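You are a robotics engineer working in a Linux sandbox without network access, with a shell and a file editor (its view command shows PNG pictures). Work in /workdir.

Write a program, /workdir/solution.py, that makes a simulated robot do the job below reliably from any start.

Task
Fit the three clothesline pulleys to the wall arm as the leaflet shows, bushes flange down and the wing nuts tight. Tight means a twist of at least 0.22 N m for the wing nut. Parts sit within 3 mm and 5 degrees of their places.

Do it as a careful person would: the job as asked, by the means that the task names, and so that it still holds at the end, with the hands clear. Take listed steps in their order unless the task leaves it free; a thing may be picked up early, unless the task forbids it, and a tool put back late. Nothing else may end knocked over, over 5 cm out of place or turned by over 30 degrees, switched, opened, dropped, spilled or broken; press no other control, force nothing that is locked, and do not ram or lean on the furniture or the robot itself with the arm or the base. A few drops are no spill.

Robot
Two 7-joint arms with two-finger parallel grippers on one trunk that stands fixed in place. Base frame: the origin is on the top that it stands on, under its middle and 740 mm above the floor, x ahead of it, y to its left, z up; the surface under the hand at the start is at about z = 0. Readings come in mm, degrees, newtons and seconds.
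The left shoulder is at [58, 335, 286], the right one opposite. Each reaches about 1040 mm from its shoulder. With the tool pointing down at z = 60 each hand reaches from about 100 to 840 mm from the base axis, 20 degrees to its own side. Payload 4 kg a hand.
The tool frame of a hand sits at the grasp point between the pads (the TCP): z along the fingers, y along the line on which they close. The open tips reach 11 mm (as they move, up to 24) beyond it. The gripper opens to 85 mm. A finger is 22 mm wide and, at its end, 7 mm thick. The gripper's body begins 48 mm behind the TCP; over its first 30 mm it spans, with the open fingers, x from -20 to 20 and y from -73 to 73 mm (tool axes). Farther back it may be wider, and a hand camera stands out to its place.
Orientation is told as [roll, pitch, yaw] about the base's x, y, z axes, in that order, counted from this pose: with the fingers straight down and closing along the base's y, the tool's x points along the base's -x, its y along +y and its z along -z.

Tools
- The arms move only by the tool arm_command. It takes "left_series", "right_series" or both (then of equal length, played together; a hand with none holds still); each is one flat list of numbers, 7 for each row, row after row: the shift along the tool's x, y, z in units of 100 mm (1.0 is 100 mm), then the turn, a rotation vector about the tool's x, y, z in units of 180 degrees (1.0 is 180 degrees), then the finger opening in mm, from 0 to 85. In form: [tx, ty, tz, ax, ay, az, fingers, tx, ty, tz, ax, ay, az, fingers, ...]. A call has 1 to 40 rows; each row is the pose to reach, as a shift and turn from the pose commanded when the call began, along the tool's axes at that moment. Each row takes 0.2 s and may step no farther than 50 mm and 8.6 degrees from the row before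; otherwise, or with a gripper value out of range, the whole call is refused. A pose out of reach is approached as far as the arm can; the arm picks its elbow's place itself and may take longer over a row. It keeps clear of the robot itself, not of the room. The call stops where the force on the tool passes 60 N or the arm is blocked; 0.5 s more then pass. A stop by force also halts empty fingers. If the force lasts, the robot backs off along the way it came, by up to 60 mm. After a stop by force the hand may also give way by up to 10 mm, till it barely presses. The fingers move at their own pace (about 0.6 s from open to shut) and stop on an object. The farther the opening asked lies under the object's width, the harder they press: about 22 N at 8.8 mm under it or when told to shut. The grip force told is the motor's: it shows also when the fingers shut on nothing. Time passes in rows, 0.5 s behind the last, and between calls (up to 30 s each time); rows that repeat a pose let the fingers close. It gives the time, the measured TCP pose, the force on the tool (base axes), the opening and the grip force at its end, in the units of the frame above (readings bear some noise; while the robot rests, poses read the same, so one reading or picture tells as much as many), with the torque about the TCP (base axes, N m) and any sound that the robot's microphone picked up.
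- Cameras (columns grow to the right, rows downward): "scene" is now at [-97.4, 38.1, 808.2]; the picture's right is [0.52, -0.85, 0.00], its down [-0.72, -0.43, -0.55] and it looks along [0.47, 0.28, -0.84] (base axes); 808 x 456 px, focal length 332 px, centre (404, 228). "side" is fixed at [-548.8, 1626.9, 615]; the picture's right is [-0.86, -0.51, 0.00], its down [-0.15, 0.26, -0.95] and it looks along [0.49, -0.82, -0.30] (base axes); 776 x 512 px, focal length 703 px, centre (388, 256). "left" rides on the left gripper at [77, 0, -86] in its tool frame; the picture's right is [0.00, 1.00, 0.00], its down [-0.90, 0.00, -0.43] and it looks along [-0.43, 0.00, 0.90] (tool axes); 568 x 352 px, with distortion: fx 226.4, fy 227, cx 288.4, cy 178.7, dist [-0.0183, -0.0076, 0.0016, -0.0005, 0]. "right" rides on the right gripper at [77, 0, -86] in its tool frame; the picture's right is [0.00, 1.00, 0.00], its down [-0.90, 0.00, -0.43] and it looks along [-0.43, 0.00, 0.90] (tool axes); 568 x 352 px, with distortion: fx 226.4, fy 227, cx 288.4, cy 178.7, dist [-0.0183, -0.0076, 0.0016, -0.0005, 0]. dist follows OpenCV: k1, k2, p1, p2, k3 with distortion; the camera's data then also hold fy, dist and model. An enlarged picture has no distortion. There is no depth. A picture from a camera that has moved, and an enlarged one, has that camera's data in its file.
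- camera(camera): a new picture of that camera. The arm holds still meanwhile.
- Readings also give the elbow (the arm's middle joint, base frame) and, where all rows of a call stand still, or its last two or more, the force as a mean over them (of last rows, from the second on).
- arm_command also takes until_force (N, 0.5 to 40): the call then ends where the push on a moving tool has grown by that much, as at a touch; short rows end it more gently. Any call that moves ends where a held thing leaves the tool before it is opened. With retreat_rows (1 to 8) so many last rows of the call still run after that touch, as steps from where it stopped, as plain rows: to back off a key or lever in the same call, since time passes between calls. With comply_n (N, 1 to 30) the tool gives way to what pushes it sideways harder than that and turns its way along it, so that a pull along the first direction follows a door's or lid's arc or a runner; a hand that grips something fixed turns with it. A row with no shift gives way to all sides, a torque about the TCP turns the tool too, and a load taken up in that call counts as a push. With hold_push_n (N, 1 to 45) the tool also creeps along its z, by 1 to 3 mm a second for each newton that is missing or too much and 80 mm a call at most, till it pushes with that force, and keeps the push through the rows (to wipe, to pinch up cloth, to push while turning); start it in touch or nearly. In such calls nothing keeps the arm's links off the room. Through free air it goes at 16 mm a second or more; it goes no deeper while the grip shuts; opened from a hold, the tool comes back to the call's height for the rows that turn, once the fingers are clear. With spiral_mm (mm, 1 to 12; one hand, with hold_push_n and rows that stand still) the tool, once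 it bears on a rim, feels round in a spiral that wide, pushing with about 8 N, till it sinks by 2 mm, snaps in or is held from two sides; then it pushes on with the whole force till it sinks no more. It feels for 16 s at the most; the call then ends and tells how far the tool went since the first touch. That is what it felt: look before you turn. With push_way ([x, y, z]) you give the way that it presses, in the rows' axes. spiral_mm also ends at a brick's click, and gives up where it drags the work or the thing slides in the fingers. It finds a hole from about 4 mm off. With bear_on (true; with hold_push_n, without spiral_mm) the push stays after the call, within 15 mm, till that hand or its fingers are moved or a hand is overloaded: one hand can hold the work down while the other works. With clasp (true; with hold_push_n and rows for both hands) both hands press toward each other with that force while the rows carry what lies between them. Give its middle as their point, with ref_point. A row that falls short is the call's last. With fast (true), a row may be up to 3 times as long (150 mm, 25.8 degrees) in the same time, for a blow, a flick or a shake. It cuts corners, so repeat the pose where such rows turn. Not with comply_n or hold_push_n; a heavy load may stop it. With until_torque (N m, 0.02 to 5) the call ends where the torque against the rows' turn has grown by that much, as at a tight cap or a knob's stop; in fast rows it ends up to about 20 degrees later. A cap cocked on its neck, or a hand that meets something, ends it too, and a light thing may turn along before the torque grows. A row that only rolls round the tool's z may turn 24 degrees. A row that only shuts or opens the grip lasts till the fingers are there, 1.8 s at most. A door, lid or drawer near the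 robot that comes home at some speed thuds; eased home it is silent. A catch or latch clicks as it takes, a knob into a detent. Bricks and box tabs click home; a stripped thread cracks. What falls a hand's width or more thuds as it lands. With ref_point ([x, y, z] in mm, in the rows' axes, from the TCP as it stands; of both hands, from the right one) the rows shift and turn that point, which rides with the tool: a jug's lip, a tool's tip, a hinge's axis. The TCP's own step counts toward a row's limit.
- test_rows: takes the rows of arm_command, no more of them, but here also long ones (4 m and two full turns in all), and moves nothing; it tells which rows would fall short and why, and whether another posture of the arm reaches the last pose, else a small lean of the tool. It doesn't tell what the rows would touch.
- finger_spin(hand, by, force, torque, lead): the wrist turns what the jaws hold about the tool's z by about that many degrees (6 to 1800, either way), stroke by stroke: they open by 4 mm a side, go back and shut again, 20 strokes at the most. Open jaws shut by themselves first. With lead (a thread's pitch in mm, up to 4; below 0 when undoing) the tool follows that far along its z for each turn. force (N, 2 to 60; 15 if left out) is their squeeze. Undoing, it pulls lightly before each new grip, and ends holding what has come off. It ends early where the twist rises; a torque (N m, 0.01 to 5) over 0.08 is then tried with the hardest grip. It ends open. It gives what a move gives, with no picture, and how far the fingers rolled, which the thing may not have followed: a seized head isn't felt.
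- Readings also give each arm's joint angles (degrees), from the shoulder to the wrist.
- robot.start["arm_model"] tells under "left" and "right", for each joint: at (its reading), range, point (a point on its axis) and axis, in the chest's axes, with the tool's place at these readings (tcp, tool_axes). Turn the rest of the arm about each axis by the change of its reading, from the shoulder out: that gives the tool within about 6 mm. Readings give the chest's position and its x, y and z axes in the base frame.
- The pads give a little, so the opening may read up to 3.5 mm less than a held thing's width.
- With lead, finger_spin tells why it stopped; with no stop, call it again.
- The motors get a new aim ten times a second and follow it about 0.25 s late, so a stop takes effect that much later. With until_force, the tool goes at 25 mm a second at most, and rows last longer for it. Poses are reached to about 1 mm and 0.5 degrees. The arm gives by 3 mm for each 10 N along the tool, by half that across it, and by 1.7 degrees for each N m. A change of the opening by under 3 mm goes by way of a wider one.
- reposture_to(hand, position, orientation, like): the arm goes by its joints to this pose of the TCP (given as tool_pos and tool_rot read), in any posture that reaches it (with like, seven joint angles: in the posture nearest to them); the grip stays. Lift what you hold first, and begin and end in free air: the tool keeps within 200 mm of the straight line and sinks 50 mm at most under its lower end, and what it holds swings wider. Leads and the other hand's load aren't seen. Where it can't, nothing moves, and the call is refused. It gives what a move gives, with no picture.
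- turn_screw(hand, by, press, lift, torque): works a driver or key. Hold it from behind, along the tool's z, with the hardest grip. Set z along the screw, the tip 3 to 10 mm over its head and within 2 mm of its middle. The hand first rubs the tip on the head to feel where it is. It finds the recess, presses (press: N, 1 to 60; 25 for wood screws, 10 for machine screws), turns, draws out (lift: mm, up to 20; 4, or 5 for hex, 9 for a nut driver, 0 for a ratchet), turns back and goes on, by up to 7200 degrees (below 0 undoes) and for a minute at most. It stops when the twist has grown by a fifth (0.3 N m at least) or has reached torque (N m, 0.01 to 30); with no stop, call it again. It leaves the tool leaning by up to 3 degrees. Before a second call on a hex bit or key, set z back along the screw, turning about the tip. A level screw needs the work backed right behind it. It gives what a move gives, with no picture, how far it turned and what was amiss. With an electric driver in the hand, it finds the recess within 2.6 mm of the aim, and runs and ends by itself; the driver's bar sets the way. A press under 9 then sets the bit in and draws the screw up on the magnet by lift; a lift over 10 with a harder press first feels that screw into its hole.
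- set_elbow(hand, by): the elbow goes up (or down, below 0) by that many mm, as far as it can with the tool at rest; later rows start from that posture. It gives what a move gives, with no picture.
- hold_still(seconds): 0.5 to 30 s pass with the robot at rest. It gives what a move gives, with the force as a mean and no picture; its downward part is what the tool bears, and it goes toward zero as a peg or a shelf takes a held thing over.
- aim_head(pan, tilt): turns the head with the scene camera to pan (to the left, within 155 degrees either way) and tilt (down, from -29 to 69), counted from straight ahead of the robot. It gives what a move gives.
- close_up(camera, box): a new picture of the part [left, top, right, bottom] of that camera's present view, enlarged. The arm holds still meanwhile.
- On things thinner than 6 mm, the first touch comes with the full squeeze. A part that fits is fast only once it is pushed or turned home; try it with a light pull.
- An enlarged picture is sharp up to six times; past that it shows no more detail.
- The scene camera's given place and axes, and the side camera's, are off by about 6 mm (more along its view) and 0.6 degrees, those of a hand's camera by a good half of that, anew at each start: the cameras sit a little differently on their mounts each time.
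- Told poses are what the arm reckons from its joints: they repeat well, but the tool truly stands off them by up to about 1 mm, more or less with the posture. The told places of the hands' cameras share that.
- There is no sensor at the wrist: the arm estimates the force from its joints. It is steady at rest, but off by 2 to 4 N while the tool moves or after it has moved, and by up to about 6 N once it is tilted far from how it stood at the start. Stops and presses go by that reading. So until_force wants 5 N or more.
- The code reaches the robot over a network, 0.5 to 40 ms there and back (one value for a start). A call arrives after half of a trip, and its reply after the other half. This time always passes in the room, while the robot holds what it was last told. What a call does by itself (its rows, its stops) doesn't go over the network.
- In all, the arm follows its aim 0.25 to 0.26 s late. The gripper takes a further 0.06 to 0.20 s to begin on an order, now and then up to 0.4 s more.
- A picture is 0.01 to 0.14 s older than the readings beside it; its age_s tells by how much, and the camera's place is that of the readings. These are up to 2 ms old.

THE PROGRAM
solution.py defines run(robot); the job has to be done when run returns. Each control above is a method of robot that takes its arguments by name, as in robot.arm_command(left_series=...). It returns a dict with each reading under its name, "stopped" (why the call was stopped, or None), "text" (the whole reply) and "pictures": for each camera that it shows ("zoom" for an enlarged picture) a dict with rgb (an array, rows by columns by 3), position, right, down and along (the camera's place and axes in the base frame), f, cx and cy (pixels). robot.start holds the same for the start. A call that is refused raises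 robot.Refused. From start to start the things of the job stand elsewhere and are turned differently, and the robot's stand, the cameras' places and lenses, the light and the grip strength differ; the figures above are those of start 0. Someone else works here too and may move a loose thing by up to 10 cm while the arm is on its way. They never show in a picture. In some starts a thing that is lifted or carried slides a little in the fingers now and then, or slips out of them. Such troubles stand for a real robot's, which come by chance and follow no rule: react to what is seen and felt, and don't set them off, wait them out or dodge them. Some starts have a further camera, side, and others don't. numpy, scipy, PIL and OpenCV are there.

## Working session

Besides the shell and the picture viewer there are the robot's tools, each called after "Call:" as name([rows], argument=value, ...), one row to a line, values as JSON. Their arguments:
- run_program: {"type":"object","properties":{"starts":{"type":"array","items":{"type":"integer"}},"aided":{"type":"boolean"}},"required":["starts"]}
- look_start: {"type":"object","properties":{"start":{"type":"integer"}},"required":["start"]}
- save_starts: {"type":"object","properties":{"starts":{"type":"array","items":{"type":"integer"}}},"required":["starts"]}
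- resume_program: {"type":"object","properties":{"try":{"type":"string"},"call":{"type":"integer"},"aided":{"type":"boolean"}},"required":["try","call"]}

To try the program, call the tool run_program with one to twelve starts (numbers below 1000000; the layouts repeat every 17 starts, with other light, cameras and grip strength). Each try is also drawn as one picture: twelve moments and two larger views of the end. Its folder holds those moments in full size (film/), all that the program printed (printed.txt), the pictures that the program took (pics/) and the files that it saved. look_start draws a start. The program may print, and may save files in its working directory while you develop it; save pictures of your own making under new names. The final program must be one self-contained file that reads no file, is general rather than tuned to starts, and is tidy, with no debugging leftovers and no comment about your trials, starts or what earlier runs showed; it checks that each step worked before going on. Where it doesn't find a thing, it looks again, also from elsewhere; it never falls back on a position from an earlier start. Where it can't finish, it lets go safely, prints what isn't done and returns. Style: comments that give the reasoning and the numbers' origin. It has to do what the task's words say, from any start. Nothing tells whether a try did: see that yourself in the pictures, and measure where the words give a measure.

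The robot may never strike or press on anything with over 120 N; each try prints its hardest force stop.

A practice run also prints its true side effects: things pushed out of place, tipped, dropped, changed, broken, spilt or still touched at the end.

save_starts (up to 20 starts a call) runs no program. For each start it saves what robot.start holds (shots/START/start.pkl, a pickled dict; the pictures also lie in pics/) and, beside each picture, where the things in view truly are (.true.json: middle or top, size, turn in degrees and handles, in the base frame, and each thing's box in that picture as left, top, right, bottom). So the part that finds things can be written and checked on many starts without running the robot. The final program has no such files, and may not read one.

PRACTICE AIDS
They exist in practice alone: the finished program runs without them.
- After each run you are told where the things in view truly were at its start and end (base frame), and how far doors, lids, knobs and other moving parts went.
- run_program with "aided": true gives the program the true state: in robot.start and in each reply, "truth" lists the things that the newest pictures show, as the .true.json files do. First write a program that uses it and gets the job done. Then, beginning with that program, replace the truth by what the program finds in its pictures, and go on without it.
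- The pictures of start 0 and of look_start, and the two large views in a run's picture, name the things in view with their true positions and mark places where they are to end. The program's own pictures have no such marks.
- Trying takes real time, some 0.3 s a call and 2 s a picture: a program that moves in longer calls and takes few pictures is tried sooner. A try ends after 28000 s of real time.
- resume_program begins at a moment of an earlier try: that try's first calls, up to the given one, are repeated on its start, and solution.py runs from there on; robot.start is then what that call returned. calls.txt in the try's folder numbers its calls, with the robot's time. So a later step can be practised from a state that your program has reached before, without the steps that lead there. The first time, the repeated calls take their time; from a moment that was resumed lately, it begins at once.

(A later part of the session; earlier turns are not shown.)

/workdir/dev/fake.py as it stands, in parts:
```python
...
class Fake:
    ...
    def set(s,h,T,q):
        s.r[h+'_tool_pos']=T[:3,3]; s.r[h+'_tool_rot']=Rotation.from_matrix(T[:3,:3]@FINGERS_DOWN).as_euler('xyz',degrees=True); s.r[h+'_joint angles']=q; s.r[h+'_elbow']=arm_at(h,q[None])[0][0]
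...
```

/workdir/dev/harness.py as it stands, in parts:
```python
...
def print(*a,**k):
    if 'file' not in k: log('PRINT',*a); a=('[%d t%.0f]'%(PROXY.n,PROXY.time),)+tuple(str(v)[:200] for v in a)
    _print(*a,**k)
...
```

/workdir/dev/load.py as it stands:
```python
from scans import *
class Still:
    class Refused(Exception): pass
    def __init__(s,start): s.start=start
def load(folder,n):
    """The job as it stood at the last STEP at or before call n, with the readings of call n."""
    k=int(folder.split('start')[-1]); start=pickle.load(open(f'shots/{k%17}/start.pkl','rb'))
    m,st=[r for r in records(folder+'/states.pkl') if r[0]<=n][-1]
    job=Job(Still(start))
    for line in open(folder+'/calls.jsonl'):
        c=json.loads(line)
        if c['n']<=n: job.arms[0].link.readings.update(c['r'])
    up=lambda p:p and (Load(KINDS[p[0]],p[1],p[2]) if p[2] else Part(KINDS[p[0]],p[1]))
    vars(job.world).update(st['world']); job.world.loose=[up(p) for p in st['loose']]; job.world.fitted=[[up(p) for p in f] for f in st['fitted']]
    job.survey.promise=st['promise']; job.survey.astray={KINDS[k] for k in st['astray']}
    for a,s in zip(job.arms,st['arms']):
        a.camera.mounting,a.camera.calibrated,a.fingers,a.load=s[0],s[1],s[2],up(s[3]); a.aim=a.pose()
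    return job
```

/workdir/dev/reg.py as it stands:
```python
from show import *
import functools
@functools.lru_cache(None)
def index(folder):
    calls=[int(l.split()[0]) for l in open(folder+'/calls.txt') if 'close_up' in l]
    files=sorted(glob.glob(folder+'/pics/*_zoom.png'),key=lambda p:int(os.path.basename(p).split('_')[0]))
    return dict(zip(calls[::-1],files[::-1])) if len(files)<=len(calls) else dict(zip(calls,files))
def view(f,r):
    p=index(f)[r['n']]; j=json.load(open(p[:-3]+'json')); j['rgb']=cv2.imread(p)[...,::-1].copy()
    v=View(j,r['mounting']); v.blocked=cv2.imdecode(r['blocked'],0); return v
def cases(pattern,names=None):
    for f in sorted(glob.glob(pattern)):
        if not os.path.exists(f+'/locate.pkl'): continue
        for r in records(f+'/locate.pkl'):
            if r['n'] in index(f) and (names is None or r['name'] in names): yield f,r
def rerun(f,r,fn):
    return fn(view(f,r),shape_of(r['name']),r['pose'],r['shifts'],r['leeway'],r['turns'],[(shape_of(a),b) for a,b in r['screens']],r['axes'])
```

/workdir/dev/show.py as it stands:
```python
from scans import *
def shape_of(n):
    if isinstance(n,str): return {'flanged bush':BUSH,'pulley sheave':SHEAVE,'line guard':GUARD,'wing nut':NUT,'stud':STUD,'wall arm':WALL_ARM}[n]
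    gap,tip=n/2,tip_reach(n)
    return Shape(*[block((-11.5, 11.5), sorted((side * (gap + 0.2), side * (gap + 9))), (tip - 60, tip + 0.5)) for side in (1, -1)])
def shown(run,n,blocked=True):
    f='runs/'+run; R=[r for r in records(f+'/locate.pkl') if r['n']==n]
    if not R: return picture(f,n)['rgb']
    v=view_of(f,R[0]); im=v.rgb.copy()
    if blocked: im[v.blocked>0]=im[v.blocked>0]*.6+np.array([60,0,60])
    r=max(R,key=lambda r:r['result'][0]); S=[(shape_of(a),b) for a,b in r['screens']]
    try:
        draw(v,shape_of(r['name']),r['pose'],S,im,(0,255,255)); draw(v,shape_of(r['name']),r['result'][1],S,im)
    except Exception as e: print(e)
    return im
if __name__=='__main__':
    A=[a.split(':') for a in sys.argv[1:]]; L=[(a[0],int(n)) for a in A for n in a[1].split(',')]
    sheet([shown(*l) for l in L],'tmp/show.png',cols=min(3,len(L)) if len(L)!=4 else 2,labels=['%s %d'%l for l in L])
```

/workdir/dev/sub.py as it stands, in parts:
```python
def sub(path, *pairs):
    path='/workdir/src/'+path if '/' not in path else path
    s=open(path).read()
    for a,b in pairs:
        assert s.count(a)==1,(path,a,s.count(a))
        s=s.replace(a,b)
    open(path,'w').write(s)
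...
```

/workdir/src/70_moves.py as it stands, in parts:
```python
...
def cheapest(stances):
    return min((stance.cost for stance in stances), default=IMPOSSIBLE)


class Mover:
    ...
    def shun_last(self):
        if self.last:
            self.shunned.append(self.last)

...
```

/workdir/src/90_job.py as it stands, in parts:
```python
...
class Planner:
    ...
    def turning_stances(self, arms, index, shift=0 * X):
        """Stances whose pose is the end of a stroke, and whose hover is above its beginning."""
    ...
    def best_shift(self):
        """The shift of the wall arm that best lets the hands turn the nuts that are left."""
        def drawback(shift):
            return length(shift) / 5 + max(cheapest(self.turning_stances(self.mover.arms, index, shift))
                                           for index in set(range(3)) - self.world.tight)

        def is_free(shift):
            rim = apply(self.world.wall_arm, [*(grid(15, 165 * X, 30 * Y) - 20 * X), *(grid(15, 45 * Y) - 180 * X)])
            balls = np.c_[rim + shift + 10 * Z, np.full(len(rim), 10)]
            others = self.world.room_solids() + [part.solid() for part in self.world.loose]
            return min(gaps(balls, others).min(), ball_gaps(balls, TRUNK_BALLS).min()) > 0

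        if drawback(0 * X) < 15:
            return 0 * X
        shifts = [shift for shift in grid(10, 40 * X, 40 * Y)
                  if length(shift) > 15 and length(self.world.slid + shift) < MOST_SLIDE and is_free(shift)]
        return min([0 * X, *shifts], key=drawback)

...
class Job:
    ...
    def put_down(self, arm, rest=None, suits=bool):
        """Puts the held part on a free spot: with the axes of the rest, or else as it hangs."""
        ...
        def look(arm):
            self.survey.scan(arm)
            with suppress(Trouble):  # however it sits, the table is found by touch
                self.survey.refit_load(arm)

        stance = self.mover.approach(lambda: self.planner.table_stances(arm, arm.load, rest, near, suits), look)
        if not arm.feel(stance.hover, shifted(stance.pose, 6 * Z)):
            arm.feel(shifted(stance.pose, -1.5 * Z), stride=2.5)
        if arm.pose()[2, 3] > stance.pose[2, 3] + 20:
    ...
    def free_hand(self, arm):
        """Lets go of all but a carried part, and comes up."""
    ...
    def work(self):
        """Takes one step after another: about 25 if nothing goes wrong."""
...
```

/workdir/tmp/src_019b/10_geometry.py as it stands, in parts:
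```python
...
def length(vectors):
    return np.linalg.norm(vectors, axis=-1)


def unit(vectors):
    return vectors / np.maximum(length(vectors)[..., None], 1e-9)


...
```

View /workdir/tmp/show.png

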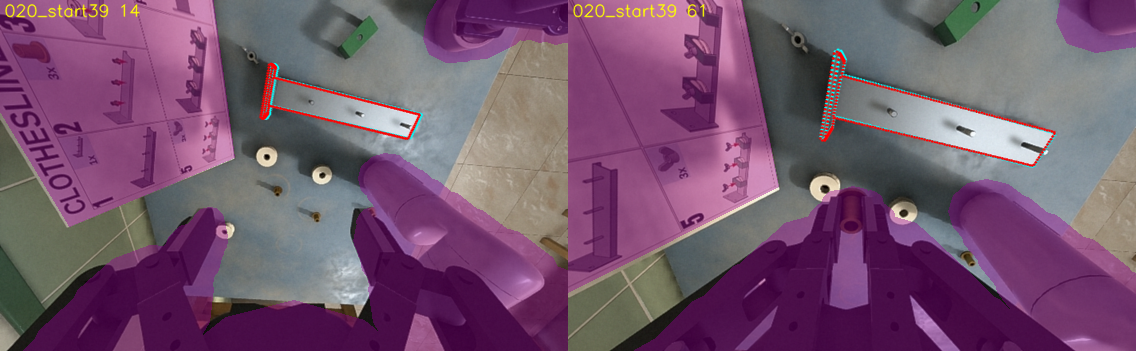

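```bash
cd /workdir && cat > dev/t37.py <<'E'
from reg import *
from load import load
f,n=sys.argv[1],int(sys.argv[2])
job=load('runs/'+f,n); p=job.planner
print('slid',job.world.slid)
for y in range(45,-46,-5):
    print('%4d'%y,' '.join(('%3.0f'%v if v<999 else '  .') if np.hypot(x,y)<47 else '   ' for x in range(-45,46,5) for v in [max(cheapest(p.turning_stances(job.arms,i,np.array([x,y,0.]))) for i in range(3)) if np.hypot(x,y)<47 else 0]))
E
grep -n "STEP\|BEST_SHIFT" runs/020_start38/log.txt | sed -n 10,30p | cut -c1-100; (python3 dev/t37.py 020_start38 255 > tmp/a.txt &  python3 dev/t37.py 020_start39 298 > tmp/b.txt; wait; python3 dev/t37.py 020_start44 252 > tmp/c.txt; cat tmp/a.txt tmp/b.txt tmp/c.txt)
```

```text
354:STEP at call 179 real 501 cpu 31 [2, 2, 2] [array([1.6, 2.3, 2.5]), array([ 2.1,  3.8, -3.2])] l
394:STEP at call 200 real 562 cpu 35 [3, 2, 2] [array([1.6, 2.3, 2.5]), array([ 2.1,  3.8, -3.2])] l
437:STEP at call 223 real 644 cpu 40 [3, 3, 2] [array([1.6, 2.3, 2.5]), array([ 2.1,  3.8, -3.2])] l
479:STEP at call 245 real 743 cpu 44 [3, 3, 3] [array([1.6, 2.3, 2.5]), array([ 2.1,  3.8, -3.2])] l
501:BEST_SHIFT
515:STEP at call 263 real 824 cpu 54 [3, 3, 3] [array([1.6, 2.3, 2.5]), array([ 2.1,  3.8, -3.2])] l
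524:STEP at call 266 real 848 cpu 62 [3, 3, 3] [array([1.6, 2.3, 2.5]), array([ 2.1,  3.8, -3.2])] l
526:BEST_SHIFT
536:STEP at call 272 real 885 cpu 64 [3, 3, 3] [array([1.6, 2.3, 2.5]), array([ 2.1,  3.8, -3.2])] l
545:STEP at call 275 real 906 cpu 72 [3, 3, 3] [array([1.6, 2.3, 2.5]), array([ 2.1,  3.8, -3.2])] l
547:BEST_SHIFT
557:STEP at call 281 real 940 cpu 73 [3, 3, 3] [array([1.6, 2.3, 2.5]), array([ 2.1,  3.8, -3.2])] l
565:STEP at call 284 real 954 cpu 78 [3, 3, 3] [array([1.6, 2.3, 2.5]), array([ 2.1,  3.8, -3.2])] l
567:BEST_SHIFT
608:STEP at call 307 real 1024 cpu 83 [4, 3, 3] [array([1.6, 2.3, 2.5]), array([ 2.1,  3.8, -3.2])] 
610:BEST_SHIFT
763:STEP at call 430 real 1452 cpu 95 [4, 3, 3] [array([1.6, 2.3, 2.5]), array([ 2.1,  3.8, -3.2])] 
772:STEP at call 433 real 1468 cpu 104 [4, 3, 3] [array([1.6, 2.3, 2.5]), array([ 2.1,  3.8, -3.2])]
774:BEST_SHIFT
820:STEP at call 461 real 1564 cpu 109 [4, 4, 3] [array([1.6, 2.3, 2.5]), array([ 2.1,  3.8, -3.2])]
822:BEST_SHIFT
slid [0. 0. 0.]
  45                               .   .   .   .   3                            
  40                       .   .   .   .   .   .   4   3   2                    
  35               .   .   .   .   .   .   .   .   .   4   3   2   1            
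  30           .   .   .   .   .   .   .   .   .   .   .   3   3   2   1        
  25           .   .   .   .   .   .   .   .   .   .   .   4   3   2   2        
  20       .   .   .   .   .   .   .   .   .   .   .   .   .   4   3   2   1    
  15       .   .   .   .   .   .   .   .   .   .   .   .   .   4   3   2   2    
  10   .   .   .   .   .   .   .   .   .   .   .   .   .   .   .   4   3   2   1
   5   .   .   .   .   .   .   .   .   .   .   .   .   .   .   .   4   3   2   2
   0   .   .   .   .   .   .   .   .   .   .   .   .   .   .   .   .   4   3   2
  -5   .   .   .   .   .   .   .   .   .   .   .   .   .   .   .   .   4   3   2
 -10   .   .   .   .   .   .   .   .   .   .   .   .   .   .   .   .   .   3   3
 -15       .   .   .   .   .   .   .   .   .   .   .   .   .   .   .   .   4    
 -20       .   .   .   .   .   .   .   .   .   .   .   .   .   .   .   .   .    
 -25           .   .   .   .   .   .   .   .   .   .   .   .   .   .   .        
 -30           .   .   .   .   .   .   .   .   .   .   .   .   .   .   .        
 -35               .   .   .   .   .   .   .   .   .   .   .   .   .            
 -40                       .   .   .   .   .   .   .   .   .                    
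 -45                               .   .   .   .   .                            
slid [0. 0. 0.]
  45                               .   .   .   .   .                            
  40                       .   .   .   .   .   .   .   .   .                    
  35               .   .   .   .   .   .   .   .   .   .   .   .   .            
  30           .   .   .   .   .   .   .   .   .   .   .   .   .   .   .        
  25           .   .   .   .   .   .   .   .   .   .   .   .   .   .   .        
  20       .   .   .   .   .   .   .   .   .   .   .   .   .   .   .   .   .    
  15       .   .   .   .   .   .   .   .   .   .   .   .   .   .   .   .   .    
  10   .   .   .   .   .   .   .   .   .   .   .   .   .   .   .   .   .   .   .
   5   .   .   .   .   .   .   .   .   .   .   .   .   .   .   .   .   .   .   .
   0   .   .   .   .   .   .   .   .   .   .   .   .   .   .   .   .   .   .   .
  -5   .   .   .   .   .   .   .   .   .   .   .   .   .   .   .   .   .   .   .
 -10   .   .   .   .   .   .   .   .   .   .   .   .   .   .   .   .   .   .   .
 -15      12  13  13   .   .   .   .   .   .   .   .   .   .   .   .  18  12    
 -20      10  11  11  11  11  12  12  12  13  12  12  12  12  11  11  11  10    
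 -25           9   9   9  10  10  10  10  11  10  10  10  10   9   9   9        
 -30           7   7   8   8   8   8   8   9   9   8   8   8   7   7   7        
 -35               5   6   6   6   6   6   7   7   6   6   6   5   5            
 -40                       4   4   4   4   5   5   4   4   4                    
 -45                               2   2   3   3   2                            
slid [0. 0. 0.]
  45                               .   .   .   .   .                            
  40                       .   .   .   .   .   .   .   .   .                    
  35               .   .   .   .   .   .   .   .   .   .   .  12  10            
  30           .   .   .   .   .   .   .   .   .   .   .   .  12  10   8        
  25           .   .   .   .   .   .   .   .   .   .   .   .  12  10   8        
  20       .   .   .   .   .   .   .   .   .   .   .   .   .  12  10   8   6    
  15       .   .   .   .   .   .   .   .   .   .   .   .  18  12  10   8   6    
  10   .   .   .   .   .   .   .   .   .   .   .   .   .  17  11  10   8   6   4
   5   .   .   .   .   .   .   .   .   .   .   .   .  19  17  11   9   7   5   4
   0   .   .   .   .   .   .   .   .   .   .   .   .  18  12  10   8   7   5   4
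  -5   .   .   .   .   .   .   .   .   .   .   .   .  17  12  10   8   6   4   4
 -10   .   .   .   .   .   .   .   .   .   .   .  18  16  11   9   7   5   3   4
 -15       .   .   .   .   .   .   .   .   .   .  17  12  11   9   7   5   3    
 -20       .   .   .   .   .   .   .   .   .  18  13  11  10   8   6   4   2    
 -25           .   .   .   .   .   .   .   .  18  12  10   8   7   5   3        
 -30           .   .   .   .   .   .   .   .  12  10   9   7   6   4   2        
 -35               .   .   .   .   .   .  12  11   9   8   6   4   3            
 -40                       .   .   .  18  11  10   8   6   5                    
 -45                              19  12  10   9   7                            
```

```bash
cd /workdir && cp -r src tmp/src_020 && python3 - <<'E'
import sys; sys.path.insert(0,'dev')
from sub import *
sub('src/90_job.py',
("""        def drawback(shift):
            return length(shift) / 5 + max(cheapest(self.turning_stances(self.mover.arms, index, shift))
                                           for index in set(range(3)) - self.world.tight)
""","""        def worst_cost(shift):
            return max(cheapest(self.turning_stances(self.mover.arms, index, shift))
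                       for index in set(range(3)) - self.world.tight)

        def drawback(shift):
            # It should still do if the wall arm is then seen to be 5 mm short of there.
            return length(shift) / 5 + worst_cost(shift) * 2 / 3 + worst_cost(shift - 5 * unit(shift)) / 3
"""),
("        if drawback(0 * X) < 15:","        if worst_cost(0 * X) < 15:"),
("""        with suppress(Trouble):
            self.free_hand(arm)
            if arm.load:
                self.put_down(arm)
        with suppress(Trouble):
""","""        \"\"\"Puts down what the hand may still hold, and takes it well clear of the work.\"\"\"
        for _ in range(3):
            with suppress(Trouble):
                self.free_hand(arm)
                if arm.load:
                    self.put_down(arm)
                break
            self.mover.shun_last()
        with suppress(Trouble):
"""))
s=open('src/10_geometry.py').read()
doc='''"""Fits three clothesline pulleys to the wall arm, in the leaflet's order.

Each stud gets a bush (flange down), a sheave, a guard and a wing nut, which is run down and
tightened by hand. The head finds table, leaflet and wall arm roughly. All else is measured with
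the hands' cameras, by fitting the edges of solid models to enlarged pictures.

The job is a loop over a record of where things are. Each step looks before it acts and checks
its result. If one goes wrong, as when a part has been moved or has slipped out, the record is
put right by looking again, and the next step is chosen from that.
"""

'''
open('src/10_geometry.py','w').write(doc+s)
E
dev/mk.sh; (python3 dev/fake.py 4 5 14 > tmp/a.txt 2>&1 & python3 dev/fake.py 10 15 16 > tmp/b.txt 2>&1; wait; cat tmp/a.txt tmp/b.txt)
cat > dev/t38.py <<'E'
from reg import *
from load import load
for f,n in (('020_start38',255),('020_start38',266),('020_start38',275),('020_start39',298),('020_start44',252),('019_start21',262),('019_start22',305),('019_start27',272)):
    job=load('runs/'+f,n); t=time.time(); print(f,n,job.world.slid,job.planner.best_shift(),'%.1fs'%(time.time()-t))
E
python3 dev/t38.py
```

```text
4 robot 412 s, cpu 14 OK bR bL5. bL10 sL sL5 sL10 gL5 gR. gL25. SHIFT[30. 20.] wL5 TL(0) wL TL(0) wL17. TL(3)
5 robot 423 s, cpu 20 OK bL5 bL17 bL33.> bR5.. sR5 sR. sL5. gL5. gR5. gR. SHIFT[-10. -40.] wR TR(0) wR5.. TR(5) wR5 TR(0)
14 robot 424 s, cpu 25 OK bR. bR5 bL5.. sL5 sL sR10.. gR5. gR5 gL5. wL.. TR(0) wR.. TR(7) wL17. TL(4)
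10 robot 404 s, cpu 14 OK bL bR10.. bL25. sL5 sL10 sR.. gR. gR gR10. SHIFT[  0. -40.] wR TR(0) wR.. TR(12) wL. TL(0)
15 robot 403 s, cpu 14 OK bR. bR bR17.. sR10.. sL5. sL17 gL10 gR. gR. wR.. TR(7) wR5.. TR(12) wL5... TR(0)
16 robot 386 s, cpu 11 OK bL bL5. bL17 sL sL5 sR17.. gR gR gR10. wR TR(0) wR TR(0) wR17.. TR(11)
020_start38 255 [0. 0. 0.] [30. 20.  0.] 3.3s
020_start38 266 [30. 10.  0.] [-10.  20.   0.] 2.2s
020_start38 275 [20. 30.  0.] [ 20. -20.   0.] 2.0s
020_start39 298 [0. 0. 0.] [-10. -40.   0.] 4.3s
020_start44 252 [0. 0. 0.] [  0. -40.   0.] 2.4s
019_start21 262 [0. 0. 0.] [30. 20.  0.] 3.2s
019_start22 305 [0. 0. 0.] [-10. -40.   0.] 3.9s
019_start27 272 [0. 0. 0.] [  0. -40.   0.] 2.6s
```

```bash
cd /workdir && cat src/*.py > solution.py && python3 -m py_compile solution.py && wc -l solution.py && grep -n "open(\|pickle\|truth\|json" solution.py; awk 'length>120' solution.py | wc -l; cp solution.py tmp/final_021.py
```

```text
2263 solution.py
0
```

Call:
run_program(starts=[102,103,104,105,106,107,108,109,110,111,112,113])

```text
start 102: the program ran to its end; ended at 1102 s after 673 calls; force stops 0; side effects: none; picture: runs/021_start102/film.png
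truly, at the start (base frame, mm): wall arm middle [347.0, 150.0, 40.0], turned -85.0 degrees; flanged bush middle [230.0, 282.0, 12.0], turned 63.0 degrees; pulley sheave middle [348.0, 453.0, 9.0], turned -9.0 degrees; line guard middle [187.0, -103.0, 18.0], turned 0.0 degrees; flanged bush middle [142.0, 301.0, 12.0], turned 128.0 degrees; pulley sheave middle [193.0, 619.0, 9.0], turned 165.0 degrees; line guard middle [596.0, -91.0, 18.0], turned -62.0 degrees; flanged bush middle [507.0, 620.0, 12.0], turned 145.0 degrees; pulley sheave middle [386.0, 561.0, 9.0], turned -45.0 degrees; line guard middle [273.0, -241.0, 18.0], turned 129.0 degrees; wing nut middle [195.0, -216.0, 11.0], turned 161.0 degrees; wing nut middle [457.0, -3.0, 11.0], turned 179.0 degrees; wing nut middle [418.0, -70.0, 11.0], turned -129.0 degrees; leaflet middle [616.0, 226.0, 133.0], turned -91.0 degrees
truly, at the end (base frame, mm): wall arm middle [347.0, 145.0, 40.0], turned -85.0 degrees; flanged bush middle [341.0, 228.0, 28.0], turned 35.0 degrees; pulley sheave middle [359.0, 19.0, 28.0], turned -23.0 degrees; line guard middle [339.0, 228.0, 27.0], turned 95.0 degrees; flanged bush middle [349.0, 123.0, 28.0], turned 119.0 degrees; pulley sheave middle [341.0, 228.0, 28.0], turned 152.0 degrees; line guard middle [358.0, 19.0, 27.0], turned -85.0 degrees; flanged bush middle [359.0, 19.0, 28.0], turned 30.0 degrees; pulley sheave middle [350.0, 124.0, 28.0], turned -44.0 degrees; line guard middle [349.0, 124.0, 27.0], turned 95.0 degrees; wing nut middle [358.0, 18.0, 56.0], turned 161.0 degrees; wing nut middle [340.0, 228.0, 56.0], turned 171.0 degrees; wing nut middle [349.0, 123.0, 56.0], turned -111.0 degrees; leaflet middle [616.0, 226.0, 133.0], turned -91.0 degrees
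Trying anew: reposture_to was refused: it found no way there; nothing moved.
All three pulleys are fitted and tight.

start 103: the program ran to its end; ended at 1158 s after 707 calls; force stops 0; side effects: none; picture: runs/021_start103/film.png
truly, at the start (base frame, mm): wall arm middle [317.0, 191.0, 40.0], turned -91.0 degrees; flanged bush middle [484.0, 553.0, 12.0], turned -94.0 degrees; pulley sheave middle [221.0, 177.0, 9.0], turned 179.0 degrees; line guard middle [479.0, -209.0, 18.0], turned -160.0 degrees; flanged bush middle [242.0, 552.0, 12.0], turned -28.0 degrees; pulley sheave middle [433.0, 212.0, 9.0], turned -19.0 degrees; line guard middle [279.0, -55.0, 18.0], turned -86.0 degrees; flanged bush middle [289.0, 410.0, 12.0], turned -80.0 degrees; pulley sheave middle [171.0, 364.0, 9.0], turned -78.0 degrees; line guard middle [388.0, -145.0, 18.0], turned -36.0 degrees; wing nut middle [266.0, -234.0, 11.0], turned -136.0 degrees; wing nut middle [430.0, 129.0, 11.0], turned 32.0 degrees; wing nut middle [247.0, -108.0, 11.0], turned -76.0 degrees; leaflet middle [590.0, 256.0, 133.0], turned -86.0 degrees
truly, at the end (base frame, mm): wall arm middle [318.0, 191.0, 40.0], turned -91.0 degrees; flanged bush middle [318.0, 167.0, 28.0], turned 165.0 degrees; pulley sheave middle [320.0, 273.0, 28.0], turned 151.0 degrees; line guard middle [320.0, 274.0, 27.0], turned -91.0 degrees; flanged bush middle [316.0, 63.0, 28.0], turned -148.0 degrees; pulley sheave middle [318.0, 168.0, 28.0], turned -64.0 degrees; line guard middle [318.0, 167.0, 27.0], turned -91.0 degrees; flanged bush middle [320.0, 273.0, 28.0], turned -137.0 degrees; pulley sheave middle [316.0, 63.0, 28.0], turned -141.0 degrees; line guard middle [316.0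, 64.0, 27.0], turned 89.0 degrees; wing nut middle [320.0, 273.0, 56.0], turned -63.0 degrees; wing nut middle [316.0, 63.0, 56.0], turned 75.0 degrees; wing nut middle [318.0, 168.0, 56.0], turned -76.0 degrees
Trying anew: the guard has left the right hand.
All three pulleys are fitted and tight.

start 104: the program ran to its end; ended at 1124 s after 688 calls; force stops 0; side effects: none; picture: runs/021_start104/film.png
truly, at the start (base frame, mm): wall arm middle [304.0, 167.0, 40.0], turned -89.0 degrees; flanged bush middle [430.0, 160.0, 12.0], turned 42.0 degrees; pulley sheave middle [314.0, 416.0, 9.0], turned 18.0 degrees; line guard middle [121.0, 99.0, 18.0], turned -26.0 degrees; flanged bush middle [183.0, 79.0, 12.0], turned -165.0 degrees; pulley sheave middle [156.0, 234.0, 9.0], turned -90.0 degrees; line guard middle [355.0, -46.0, 18.0], turned 3.0 degrees; flanged bush middle [558.0, 401.0, 12.0], turned 33.0 degrees; pulley sheave middle [186.0, 472.0, 9.0], turned -159.0 degrees; line guard middle [244.0, -133.0, 18.0], turned -107.0 degrees; wing nut middle [378.0, -254.0, 11.0], turned 152.0 degrees; wing nut middle [409.0, 104.0, 11.0], turned 141.0 degrees; wing nut middle [421.0, -12.0, 11.0], turned -22.0 degrees; leaflet middle [586.0, 149.0, 133.0], turned -87.0 degrees
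truly, at the end (base frame, mm): wall arm middle [305.0, 168.0, 40.0], turned -89.0 degrees; flanged bush middle [305.0, 145.0, 28.0], turned 28.0 degrees; pulley sheave middle [308.0, 39.0, 28.0], turned -87.0 degrees; line guard middle [307.0, 40.0, 27.0], turned -89.0 degrees; flanged bush middle [308.0, 40.0, 28.0], turned -172.0 degrees; pulley sheave middle [303.0, 250.0, 28.0], turned -125.0 degrees; line guard middle [303.0, 250.0, 27.0], turned 91.0 degrees; flanged bush middle [303.0, 250.0, 28.0], turned -41.0 degrees; pulley sheave middle [305.0, 145.0, 28.0], turned -129.0 degrees; line guard middle [305.0, 145.0, 27.0], turned -89.0 degrees; wing nut middle [303.0, 250.0, 56.0], turned 136.0 degrees; wing nut middle [307.0, 40.0, 56.0], turned 93.0 degrees; wing nut middle [305.0, 145.0, 56.0], turned -30.0 degrees
Trying anew: the sheave has left the left hand.
All three pulleys are fitted and tight.

start 105: the program ran to its end; ended at 1101 s after 682 calls; force stops 0; side effects: none; picture: runs/021_start105/film.png
truly, at the start (base frame, mm): wall arm middle [228.0, 127.0, 40.0], turned -5.0 degrees; flanged bush middle [466.0, 221.0, 12.0], turned 86.0 degrees; pulley sheave middle [251.0, 316.0, 9.0], turned -50.0 degrees; line guard middle [274.0, -337.0, 18.0], turned -145.0 degrees; flanged bush middle [405.0, 452.0, 12.0], turned -73.0 degrees; pulley sheave middle [338.0, 10.0, 9.0], turned 155.0 degrees; line guard middle [464.0, 93.0, 18.0], turned 82.0 degrees; flanged bush middle [323.0, 292.0, 12.0], turned 108.0 degrees; pulley sheave middle [382.0, 383.0, 9.0], turned 129.0 degrees; line guard middle [417.0, -107.0, 18.0], turned 81.0 degrees; wing nut middle [279.0, -176.0, 11.0], turned 19.0 degrees;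 wing nut middle [216.0, -89.0, 11.0], turned -39.0 degrees; wing nut middle [413.0, 4.0, 11.0], turned 128.0 degrees; leaflet middle [620.0, 108.0, 133.0], turned -90.0 degrees
truly, at the end (base frame, mm): wall arm middle [228.0, 125.0, 40.0], turned -6.0 degrees; flanged bush middle [251.0, 123.0, 28.0], turned 42.0 degrees; pulley sheave middle [146.0, 134.0, 28.0], turned 6.0 degrees; line guard middle [354.0, 112.0, 27.0], turned -6.0 degrees; flanged bush middle [355.0, 111.0, 28.0], turned -165.0 degrees; pulley sheave middle [354.0, 111.0, 28.0], turned -134.0 degrees; line guard middle [251.0, 123.0, 27.0], turned 174.0 degrees; flanged bush middle [146.0, 133.0, 28.0], turned 122.0 degrees; pulley sheave middle [251.0, 122.0, 28.0], turned 123.0 degrees; line guard middle [146.0, 133.0, 27.0], turned 174.0 degrees; wing nut middle [355.0, 112.0, 56.0], turned 62.0 degrees; wing nut middle [250.0, 122.0, 56.0], turned -37.0 degrees; wing nut middle [146.0, 133.0, 56.0], turned 69.0 degrees
All three pulleys are fitted and tight.

start 106: the program ran to its end; ended at 1434 s after 793 calls; force stops 0; side effects: none; picture: runs/021_start106/film.png
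truly, at the start (base frame, mm): wall arm middle [331.0, 335.0, 40.0], turned 131.0 degrees; flanged bush middle [606.0, 276.0, 12.0], turned 176.0 degrees; pulley sheave middle [439.0, 519.0, 9.0], turned -153.0 degrees; line guard middle [30.0, 118.0, 18.0], turned 13.0 degrees; flanged bush middle [255.0, 87.0, 12.0], turned 173.0 degrees; pulley sheave middle [370.0, 136.0, 9.0], turned 42.0 degrees; line guard middle [139.0, 178.0, 18.0], turned 143.0 degrees; flanged bush middle [505.0, 318.0, 12.0], turned -49.0 degrees; pulley sheave middle [654.0, 219.0, 9.0], turned 46.0 degrees; line guard middle [507.0, 132.0, 18.0], turned 142.0 degrees; wing nut middle [-74.0, -143.0, 11.0], turned 10.0 degrees; wing nut middle [42.0, -210.0, 11.0], turned -5.0 degrees; wing nut middle [213.0, 124.0, 11.0], turned -12.0 degrees; leaflet middle [508.0, -84.0, 133.0], turned -135.0 degrees
truly, at the end (base frame, mm): wall arm middle [364.0, 354.0, 40.0], turned 131.0 degrees; flanged bush middle [418.0, 292.0, 28.0], turned -164.0 degrees; pulley sheave middle [349.0, 372.0, 28.0], turned -162.0 degrees; line guard middle [418.0, 292.0, 27.0], turned -50.0 degrees; flanged bush middle [350.0, 372.0, 28.0], turned 137.0 degrees; pulley sheave middle [419.0, 292.0, 28.0], turned 65.0 degrees; line guard middle [282.0, 451.0, 27.0], turned 130.0 degrees; flanged bush middle [281.0, 451.0, 28.0], turned -70.0 degrees; pulley sheave middle [281.0, 451.0, 28.0], turned 116.0 degrees; line guard middle [350.0, 371.0, 27.0], turned -50.0 degrees; wing nut middle [350.0, 371.0, 56.0], turned 151.0 degrees; wing nut middle [282.0, 451.0, 56.0], turned 145.0 degrees; wing nut middle [418.0, 291.0, 56.0], turned 54.0 degrees; leaflet middle [508.0, -84.0, 133.0], turned -135.0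 degrees
Trying anew: no posture with a free way to it reaches the place.
Trying anew: the fingers did not close on the wing nut.
Trying anew: the wing nut has left the left hand.
Trying anew: the wing nut has left the left hand.
Trying anew: no posture with a free way to it reaches the place.
All three pulleys are fitted and tight.

start 107: the program ran to its end; ended at 1226 s after 730 calls; force stops 0; side effects: none; picture: runs/021_start107/film.png
truly, at the start (base frame, mm): wall arm middle [186.0, 176.0, 40.0], turned 172.0 degrees; flanged bush middle [61.0, 435.0, 12.0], turned -14.0 degrees; pulley sheave middle [467.0, 531.0, 9.0], turned 135.0 degrees; line guard middle [196.0, 49.0, 18.0], turned 139.0 degrees; flanged bush middle [324.0, 391.0, 12.0], turned -12.0 degrees; pulley sheave middle [355.0, 295.0, 9.0], turned -174.0 degrees; line guard middle [446.0, -192.0, 18.0], turned -51.0 degrees; flanged bush middle [210.0, 464.0, 12.0], turned -72.0 degrees; pulley sheave middle [217.0, 331.0, 9.0], turned 23.0 degrees; line guard middle [114.0, -222.0, 18.0], turned -143.0 degrees; wing nut middle [306.0, -145.0, 11.0], turned 20.0 degrees; wing nut middle [394.0, 92.0, 11.0], turned 139.0 degrees; wing nut middle [202.0, -106.0, 11.0], turned -104.0 degrees; leaflet middle [552.0, 110.0, 133.0], turned -84.0 degrees
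truly, at the end (base frame, mm): wall arm middle [178.0, 135.0, 40.0], turned 171.0 degrees; flanged bush middle [51.0, 154.0, 28.0], turned 49.0 degrees; pulley sheave middle [259.0, 122.0, 28.0], turned 65.0 degrees; line guard middle [52.0, 154.0, 27.0], turned 171.0 degrees; flanged bush middle [259.0, 122.0, 28.0], turned -111.0 degrees; pulley sheave middle [52.0, 154.0, 28.0], turned -153.0 degrees; line guard middle [156.0, 138.0, 27.0], turned -9.0 degrees; flanged bush middle [156.0, 138.0, 28.0], turned -125.0 degrees; pulley sheave middle [156.0, 138.0, 28.0], turned -14.0 degrees; line guard middle [259.0, 123.0, 27.0], turned 171.0 degrees; wing nut middle [156.0, 139.0, 56.0], turned 36.0 degrees; wing nut middle [52.0, 155.0, 56.0], turned 98.0 degrees; wing nut middle [259.0, 123.0, 56.0], turned -85.0 degrees; leaflet middle [552.0, 110.0, 133.0], turned -84.0 degrees
Trying anew: the fingers did not close on the wing nut.
All three pulleys are fitted and tight.

start 108: the program ran to its end; ended at 1128 s after 670 calls; force stops 0; side effects: none; picture: runs/021_start108/film.png
truly, at the start (base frame, mm): wall arm middle [381.0, 145.0, 40.0], turned -87.0 degrees; flanged bush middle [396.0, 451.0, 12.0], turned -22.0 degrees; pulley sheave middle [478.0, 456.0, 9.0], turned 42.0 degrees; line guard middle [165.0, -76.0, 18.0], turned 145.0 degrees; flanged bush middle [198.0, 406.0, 12.0], turned 50.0 degrees; pulley sheave middle [263.0, 262.0, 9.0], turned -83.0 degrees; line guard middle [183.0, -231.0, 18.0], turned -136.0 degrees; flanged bush middle [255.0, 433.0, 12.0], turned 134.0 degrees; pulley sheave middle [315.0, 568.0, 9.0], turned 33.0 degrees; line guard middle [420.0, -103.0, 18.0], turned 110.0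 degrees; wing nut middle [244.0, 31.0, 11.0], turned -27.0 degrees; wing nut middle [403.0, -286.0, 11.0], turned -62.0 degrees; wing nut middle [427.0, -217.0, 11.0], turned -18.0 degrees; leaflet middle [587.0, 166.0, 133.0], turned -84.0 degrees
truly, at the end (base frame, mm): wall arm middle [380.0, 148.0, 40.0], turned -87.0 degrees; flanged bush middle [386.0, 20.0, 28.0], turned -97.0 degrees; pulley sheave middle [376.0, 230.0, 28.0], turned 75.0 degrees; line guard middle [386.0, 20.0, 27.0], turned 93.0 degrees; flanged bush middle [376.0, 230.0, 28.0], turned 56.0 degrees; pulley sheave middle [386.0, 20.0, 28.0], turned -130.0 degrees; line guard middle [381.0, 126.0, 27.0], turned -87.0 degrees; flanged bush middle [381.0, 126.0, 28.0], turned 144.0 degrees; pulley sheave middle [381.0, 126.0, 28.0], turned -102.0 degrees; line guard middle [376.0, 230.0, 27.0], turned 93.0 degrees; wing nut middle [381.0, 126.0, 56.0], turned -60.0 degrees; wing nut middle [376.0, 231.0, 56.0], turned -13.0 degrees; wing nut middle [386.0, 21.0, 56.0], turned -27.0 degrees; leaflet middle [587.0, 166.0, 133.0], turned -84.0 degrees
Trying anew: the fingers did not close on the bush.
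All three pulleys are fitted and tight.

start 109: the program ran to its end; ended at 1112 s after 663 calls; force stops 0; side effects: none; picture: runs/021_start109/film.png
truly, at the start (base frame, mm): wall arm middle [335.0, 270.0, 40.0], turned -2.0 degrees; flanged bush middle [369.0, 454.0, 12.0], turned -99.0 degrees; pulley sheave middle [335.0, 674.0, 9.0], turned -77.0 degrees; line guard middle [252.0, 78.0, 18.0], turned 75.0 degrees; flanged bush middle [365.0, 543.0, 12.0], turned -63.0 degrees; pulley sheave middle [229.0, 651.0, 9.0], turned 51.0 degrees; line guard middle [271.0, -85.0, 18.0], turned 154.0 degrees; flanged bush middle [450.0, 459.0, 12.0], turned -156.0 degrees; pulley sheave middle [312.0, 362.0, 9.0], turned 5.0 degrees; line guard middle [446.0, 65.0, 18.0], turned 166.0 degrees; wing nut middle [367.0, 18.0, 11.0], turned 110.0 degrees; wing nut middle [110.0, 97.0, 11.0], turned -153.0 degrees; wing nut middle [510.0, -151.0, 11.0], turned -31.0 degrees; leaflet middle [619.0, 250.0, 133.0], turned -90.0 degrees
truly, at the end (base frame, mm): wall arm middle [334.0, 271.0, 40.0], turned -2.0 degrees; flanged bush middle [462.0, 266.0, 28.0], turned -116.0 degrees; pulley sheave middle [462.0, 266.0, 28.0], turned 177.0 degrees; line guard middle [357.0, 270.0, 27.0], turned -3.0 degrees; flanged bush middle [357.0, 270.0, 28.0], turned -141.0 degrees; pulley sheave middle [251.0, 274.0, 28.0], turned 87.0 degrees; line guard middle [462.0, 266.0, 27.0], turned 177.0 degrees; flanged bush middle [251.0, 275.0, 28.0], turned 54.0 degrees; pulley sheave middle [357.0, 270.0, 28.0], turned 34.0 degrees; line guard middle [251.0, 275.0, 27.0], turned 177.0 degrees; wing nut middle [252.0, 274.0, 56.0], turned 123.0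 degrees; wing nut middle [357.0, 270.0, 56.0], turned 129.0 degrees; wing nut middle [462.0, 266.0, 56.0], turned 8.0 degrees; leaflet middle [619.0, 250.0, 133.0], turned -90.0 degrees
All three pulleys are fitted and tight.

start 110: the program ran to its end; ended at 1185 s after 720 calls; force stops 0; side effects: none; picture: runs/021_start110/film.png
truly, at the start (base frame, mm): wall arm middle [327.0, 61.0, 40.0], turned -88.0 degrees; flanged bush middle [220.0, 238.0, 12.0], turned 60.0 degrees; pulley sheave middle [445.0, 491.0, 9.0], turned 95.0 degrees; line guard middle [447.0, 289.0, 18.0], turned -117.0 degrees; flanged bush middle [303.0, 569.0, 12.0], turned 138.0 degrees; pulley sheave middle [405.0, 390.0, 9.0], turned -115.0 degrees; line guard middle [446.0, 124.0, 18.0], turned 71.0 degrees; flanged bush middle [632.0, 473.0, 12.0], turned -159.0 degrees; pulley sheave middle [299.0, 362.0, 9.0], turned 116.0 degrees; line guard middle [226.0, -225.0, 18.0], turned -23.0 degrees; wing nut middle [437.0, -2.0, 11.0], turned 29.0 degrees; wing nut middle [219.0, -59.0, 11.0], turned -76.0 degrees; wing nut middle [240.0, -133.0, 11.0], turned 95.0 degrees; leaflet middle [619.0, 200.0, 133.0], turned -90.0 degrees
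truly, at the end (base frame, mm): wall arm middle [325.0, 60.0, 40.0], turned -89.0 degrees; flanged bush middle [328.0, -68.0, 28.0], turned 0.0 degrees; pulley sheave middle [326.0, 37.0, 28.0], turned 86.0 degrees; line guard middle [326.0, 37.0, 27.0], turned -89.0 degrees; flanged bush middle [323.0, 142.0, 28.0], turned 50.0 degrees; pulley sheave middle [323.0, 142.0, 28.0], turned 107.0 degrees; line guard middle [323.0, 142.0, 27.0], turned 92.0 degrees; flanged bush middle [326.0, 37.0, 28.0], turned 52.0 degrees; pulley sheave middle [328.0, -68.0, 28.0], turned 103.0 degrees; line guard middle [328.0, -68.0, 27.0], turned -89.0 degrees; wing nut middle [328.0, -68.0, 56.0], turned -19.0 degrees; wing nut middle [323.0, 142.0, 56.0], turned -13.0 degrees; wing nut middle [326.0, 37.0, 56.0], turned 92.0 degrees; leaflet middle [619.0, 200.0, 133.0], turned -90.0 degrees
Trying anew: the bush has left the left hand.
All three pulleys are fitted and tight.

start 111: the program ran to its end; ended at 3712 s after 2026 calls; force stops 0; side effects: none; picture: runs/021_start111/film.png
truly, at the start (base frame, mm): wall arm middle [285.0, 180.0, 40.0], turned -91.0 degrees; flanged bush middle [433.0, 467.0, 12.0], turned -101.0 degrees; pulley sheave middle [418.0, 229.0, 9.0], turned -114.0 degrees; line guard middle [132.0, 55.0, 18.0], turned 64.0 degrees; flanged bush middle [132.0, 256.0, 12.0], turned 89.0 degrees; pulley sheave middle [313.0, 416.0, 9.0], turned -171.0 degrees; line guard middle [392.0, 63.0, 18.0], turned 139.0 degrees; flanged bush middle [379.0, 161.0, 12.0], turned -3.0 degrees; pulley sheave middle [97.0, 428.0, 9.0], turned 37.0 degrees; line guard middle [81.0, -105.0, 18.0], turned 19.0 degrees; wing nut middle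 [509.0, -187.0, 11.0], turned -42.0 degrees; wing nut middle [385.0, -157.0, 11.0], turned -132.0 degrees; wing nut middle [243.0, -101.0, 11.0], turned -9.0 degrees; leaflet middle [569.0, 150.0, 133.0], turned -90.0 degrees
truly, at the end (base frame, mm): wall arm middle [285.0, 180.0, 40.0], turned -91.0 degrees; flanged bush middle [284.0, 53.0, 28.0], turned 124.0 degrees; pulley sheave middle [284.0, 53.0, 28.0], turned -145.0 degrees; line guard middle [132.0, 55.0, 18.0], turned 64.0 degrees; flanged bush middle [285.0, 159.0, 28.0], turned 89.0 degrees; pulley sheave middle [285.0, 158.0, 28.0], turned 83.0 degrees; line guard middle [392.0, 63.0, 18.0], turned 139.0 degrees; flanged bush middle [285.0, 264.0, 28.0], turned -2.0 degrees; pulley sheave middle [96.0, 373.0, 9.0], turned 38.0 degrees; line guard middle [81.0, -105.0, 18.0], turned 19.0 degrees; wing nut middle [509.0, -187.0, 11.0], turned -42.0 degrees; wing nut middle [385.0, -157.0, 11.0], turned -132.0 degrees; wing nut middle [243.0, -101.0, 11.0], turned -9.0 degrees; leaflet middle [569.0, 150.0, 133.0], turned -90.0 degrees
Trying anew: the fingers did not close on the sheave.
Trying anew: no sheave is to be seen.
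Trying anew: no sheave is to be seen.
Trying anew: no sheave can be brought to a stud.
Trying anew: no sheave is to be seen.
Trying anew: no sheave can be brought to a stud.
Trying anew: no sheave is to be seen.
Trying anew: no sheave is to be seen.
Trying anew: no sheave is to be seen.
Trying anew: no sheave is to be seen.
Trying anew: no sheave is to be seen.
Trying anew: no sheave is to be seen.
Trying anew: no sheave can be brought to a stud.
Trying anew: no sheave is to be seen.
Trying anew: no sheave is to be seen.
Trying anew: no sheave is to be seen.
Trying anew: reposture_to was refused: it found no way there; nothing moved.
Trying anew: no sheave can be brought to a stud.
Trying anew: no sheave is to be seen.
Trying anew: no sheave can be brought to a stud.
Trying anew: no sheave is to be seen.
Trying anew: no sheave is to be seen.
Trying anew: no sheave can be brought to a stud.
Trying anew: no sheave is to be seen.
Trying anew: no sheave is to be seen.
Trying anew: no sheave is to be seen.
Not done: sheave on stud 1, guard on stud 1, guard on stud 2, guard on stud 3, wing nut on stud 1, wing nut on stud 2, wing nut on stud 3, tightening stud 1, tightening stud 2, tightening stud 3.

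start 112: the program ran to its end; ended at 1161 s after 682 calls; force stops 0; side effects: none; picture: runs/021_start112/film.png
truly, at the start (base frame, mm): wall arm middle [325.0, 285.0, 40.0], turned 178.0 degrees; flanged bush middle [202.0, 389.0, 12.0], turned -173.0 degrees; pulley sheave middle [321.0, 118.0, 9.0], turned 34.0 degrees; line guard middle [273.0, -40.0, 18.0], turned -173.0 degrees; flanged bush middle [446.0, 538.0, 12.0], turned -174.0 degrees; pulley sheave middle [233.0, 487.0, 9.0], turned -176.0 degrees; line guard middle [432.0, -192.0, 18.0], turned 148.0 degrees; flanged bush middle [102.0, 466.0, 12.0], turned 31.0 degrees; pulley sheave middle [132.0, 556.0, 9.0], turned -104.0 degrees; line guard middle [444.0, -53.0, 18.0], turned -11.0 degrees; wing nut middle [308.0, -189.0, 11.0], turned 155.0 degrees; wing nut middle [407.0, 54.0, 11.0], turned 148.0 degrees; wing nut middle [204.0, -240.0, 11.0], turned 47.0 degrees; leaflet middle [605.0, 301.0, 133.0], turned -89.0 degrees
truly, at the end (base frame, mm): wall arm middle [323.0, 250.0, 40.0], turned 179.0 degrees; flanged bush middle [196.0, 253.0, 28.0], turned 173.0 degrees; pulley sheave middle [196.0, 254.0, 28.0], turned 98.0 degrees; line guard middle [406.0, 249.0, 27.0], turned 178.0 degrees; flanged bush middle [406.0, 248.0, 28.0], turned 167.0 degrees; pulley sheave middle [301.0, 251.0, 28.0], turned 168.0 degrees; line guard middle [302.0, 251.0, 27.0], turned 179.0 degrees; flanged bush middle [301.0, 251.0, 28.0], turned 49.0 degrees; pulley sheave middle [406.0, 249.0, 28.0], turned -179.0 degrees; line guard middle [195.0, 253.0, 27.0], turned 178.0 degrees; wing nut middle [301.0, 251.0, 56.0], turned 148.0 degrees; wing nut middle [196.0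, 253.0, 56.0], turned 119.0 degrees; wing nut middle [406.0, 248.0, 56.0], turned 122.0 degrees; leaflet middle [605.0, 301.0, 133.0], turned -89.0 degrees
All three pulleys are fitted and tight.

start 113: the program ran to its end; ended at 1076 s after 654 calls; force stops 0; side effects: none; picture: runs/021_start113/film.png
truly, at the start (base frame, mm): wall arm middle [375.0, 105.0, 40.0], turned 102.0 degrees; flanged bush middle [582.0, 406.0, 12.0], turned 179.0 degrees; pulley sheave middle [115.0, 205.0, 9.0], turned 128.0 degrees; line guard middle [180.0, 122.0, 18.0], turned -120.0 degrees; flanged bush middle [154.0, 504.0, 12.0], turned 112.0 degrees; pulley sheave middle [323.0, 458.0, 9.0], turned -130.0 degrees; line guard middle [207.0, -30.0, 18.0], turned 164.0 degrees; flanged bush middle [258.0, 300.0, 12.0], turned -65.0 degrees; pulley sheave middle [420.0, 379.0, 9.0], turned 110.0 degrees; line guard middle [151.0, -130.0, 18.0], turned 1.0 degrees; wing nut middle [208.0, 242.0, 11.0], turned 38.0 degrees; wing nut middle [132.0, -33.0, 11.0], turned 33.0 degrees; wing nut middle [384.0, -134.0, 11.0], turned -166.0 degrees; leaflet middle [591.0, 77.0, 133.0], turned -93.0 degrees
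truly, at the end (base frame, mm): wall arm middle [377.0, 103.0, 40.0], turned 101.0 degrees; flanged bush middle [393.0, 22.0, 28.0], turned 85.0 degrees; pulley sheave middle [374.0, 124.0, 28.0], turned 91.0 degrees; line guard middle [353.0, 228.0, 27.0], turned -79.0 degrees; flanged bush middle [373.0, 125.0, 28.0], turned 124.0 degrees; pulley sheave middle [352.0, 228.0, 28.0], turned -163.0 degrees; line guard middle [373.0, 126.0, 27.0], turned 101.0 degrees; flanged bush middle [352.0, 228.0, 28.0], turned -84.0 degrees; pulley sheave middle [393.0, 21.0, 28.0], turned -13.0 degrees; line guard middle [394.0, 22.0, 27.0], turned 101.0 degrees; wing nut middle [393.0, 22.0, 56.0], turned 41.0 degrees; wing nut middle [353.0, 228.0, 56.0], turned 98.0 degrees; wing nut middle [373.0, 125.0, 56.0], turned 162.0 degrees; leaflet middle [591.0, 77.0, 133.0], turned -93.0 degrees
All three pulleys are fitted and tight.
```

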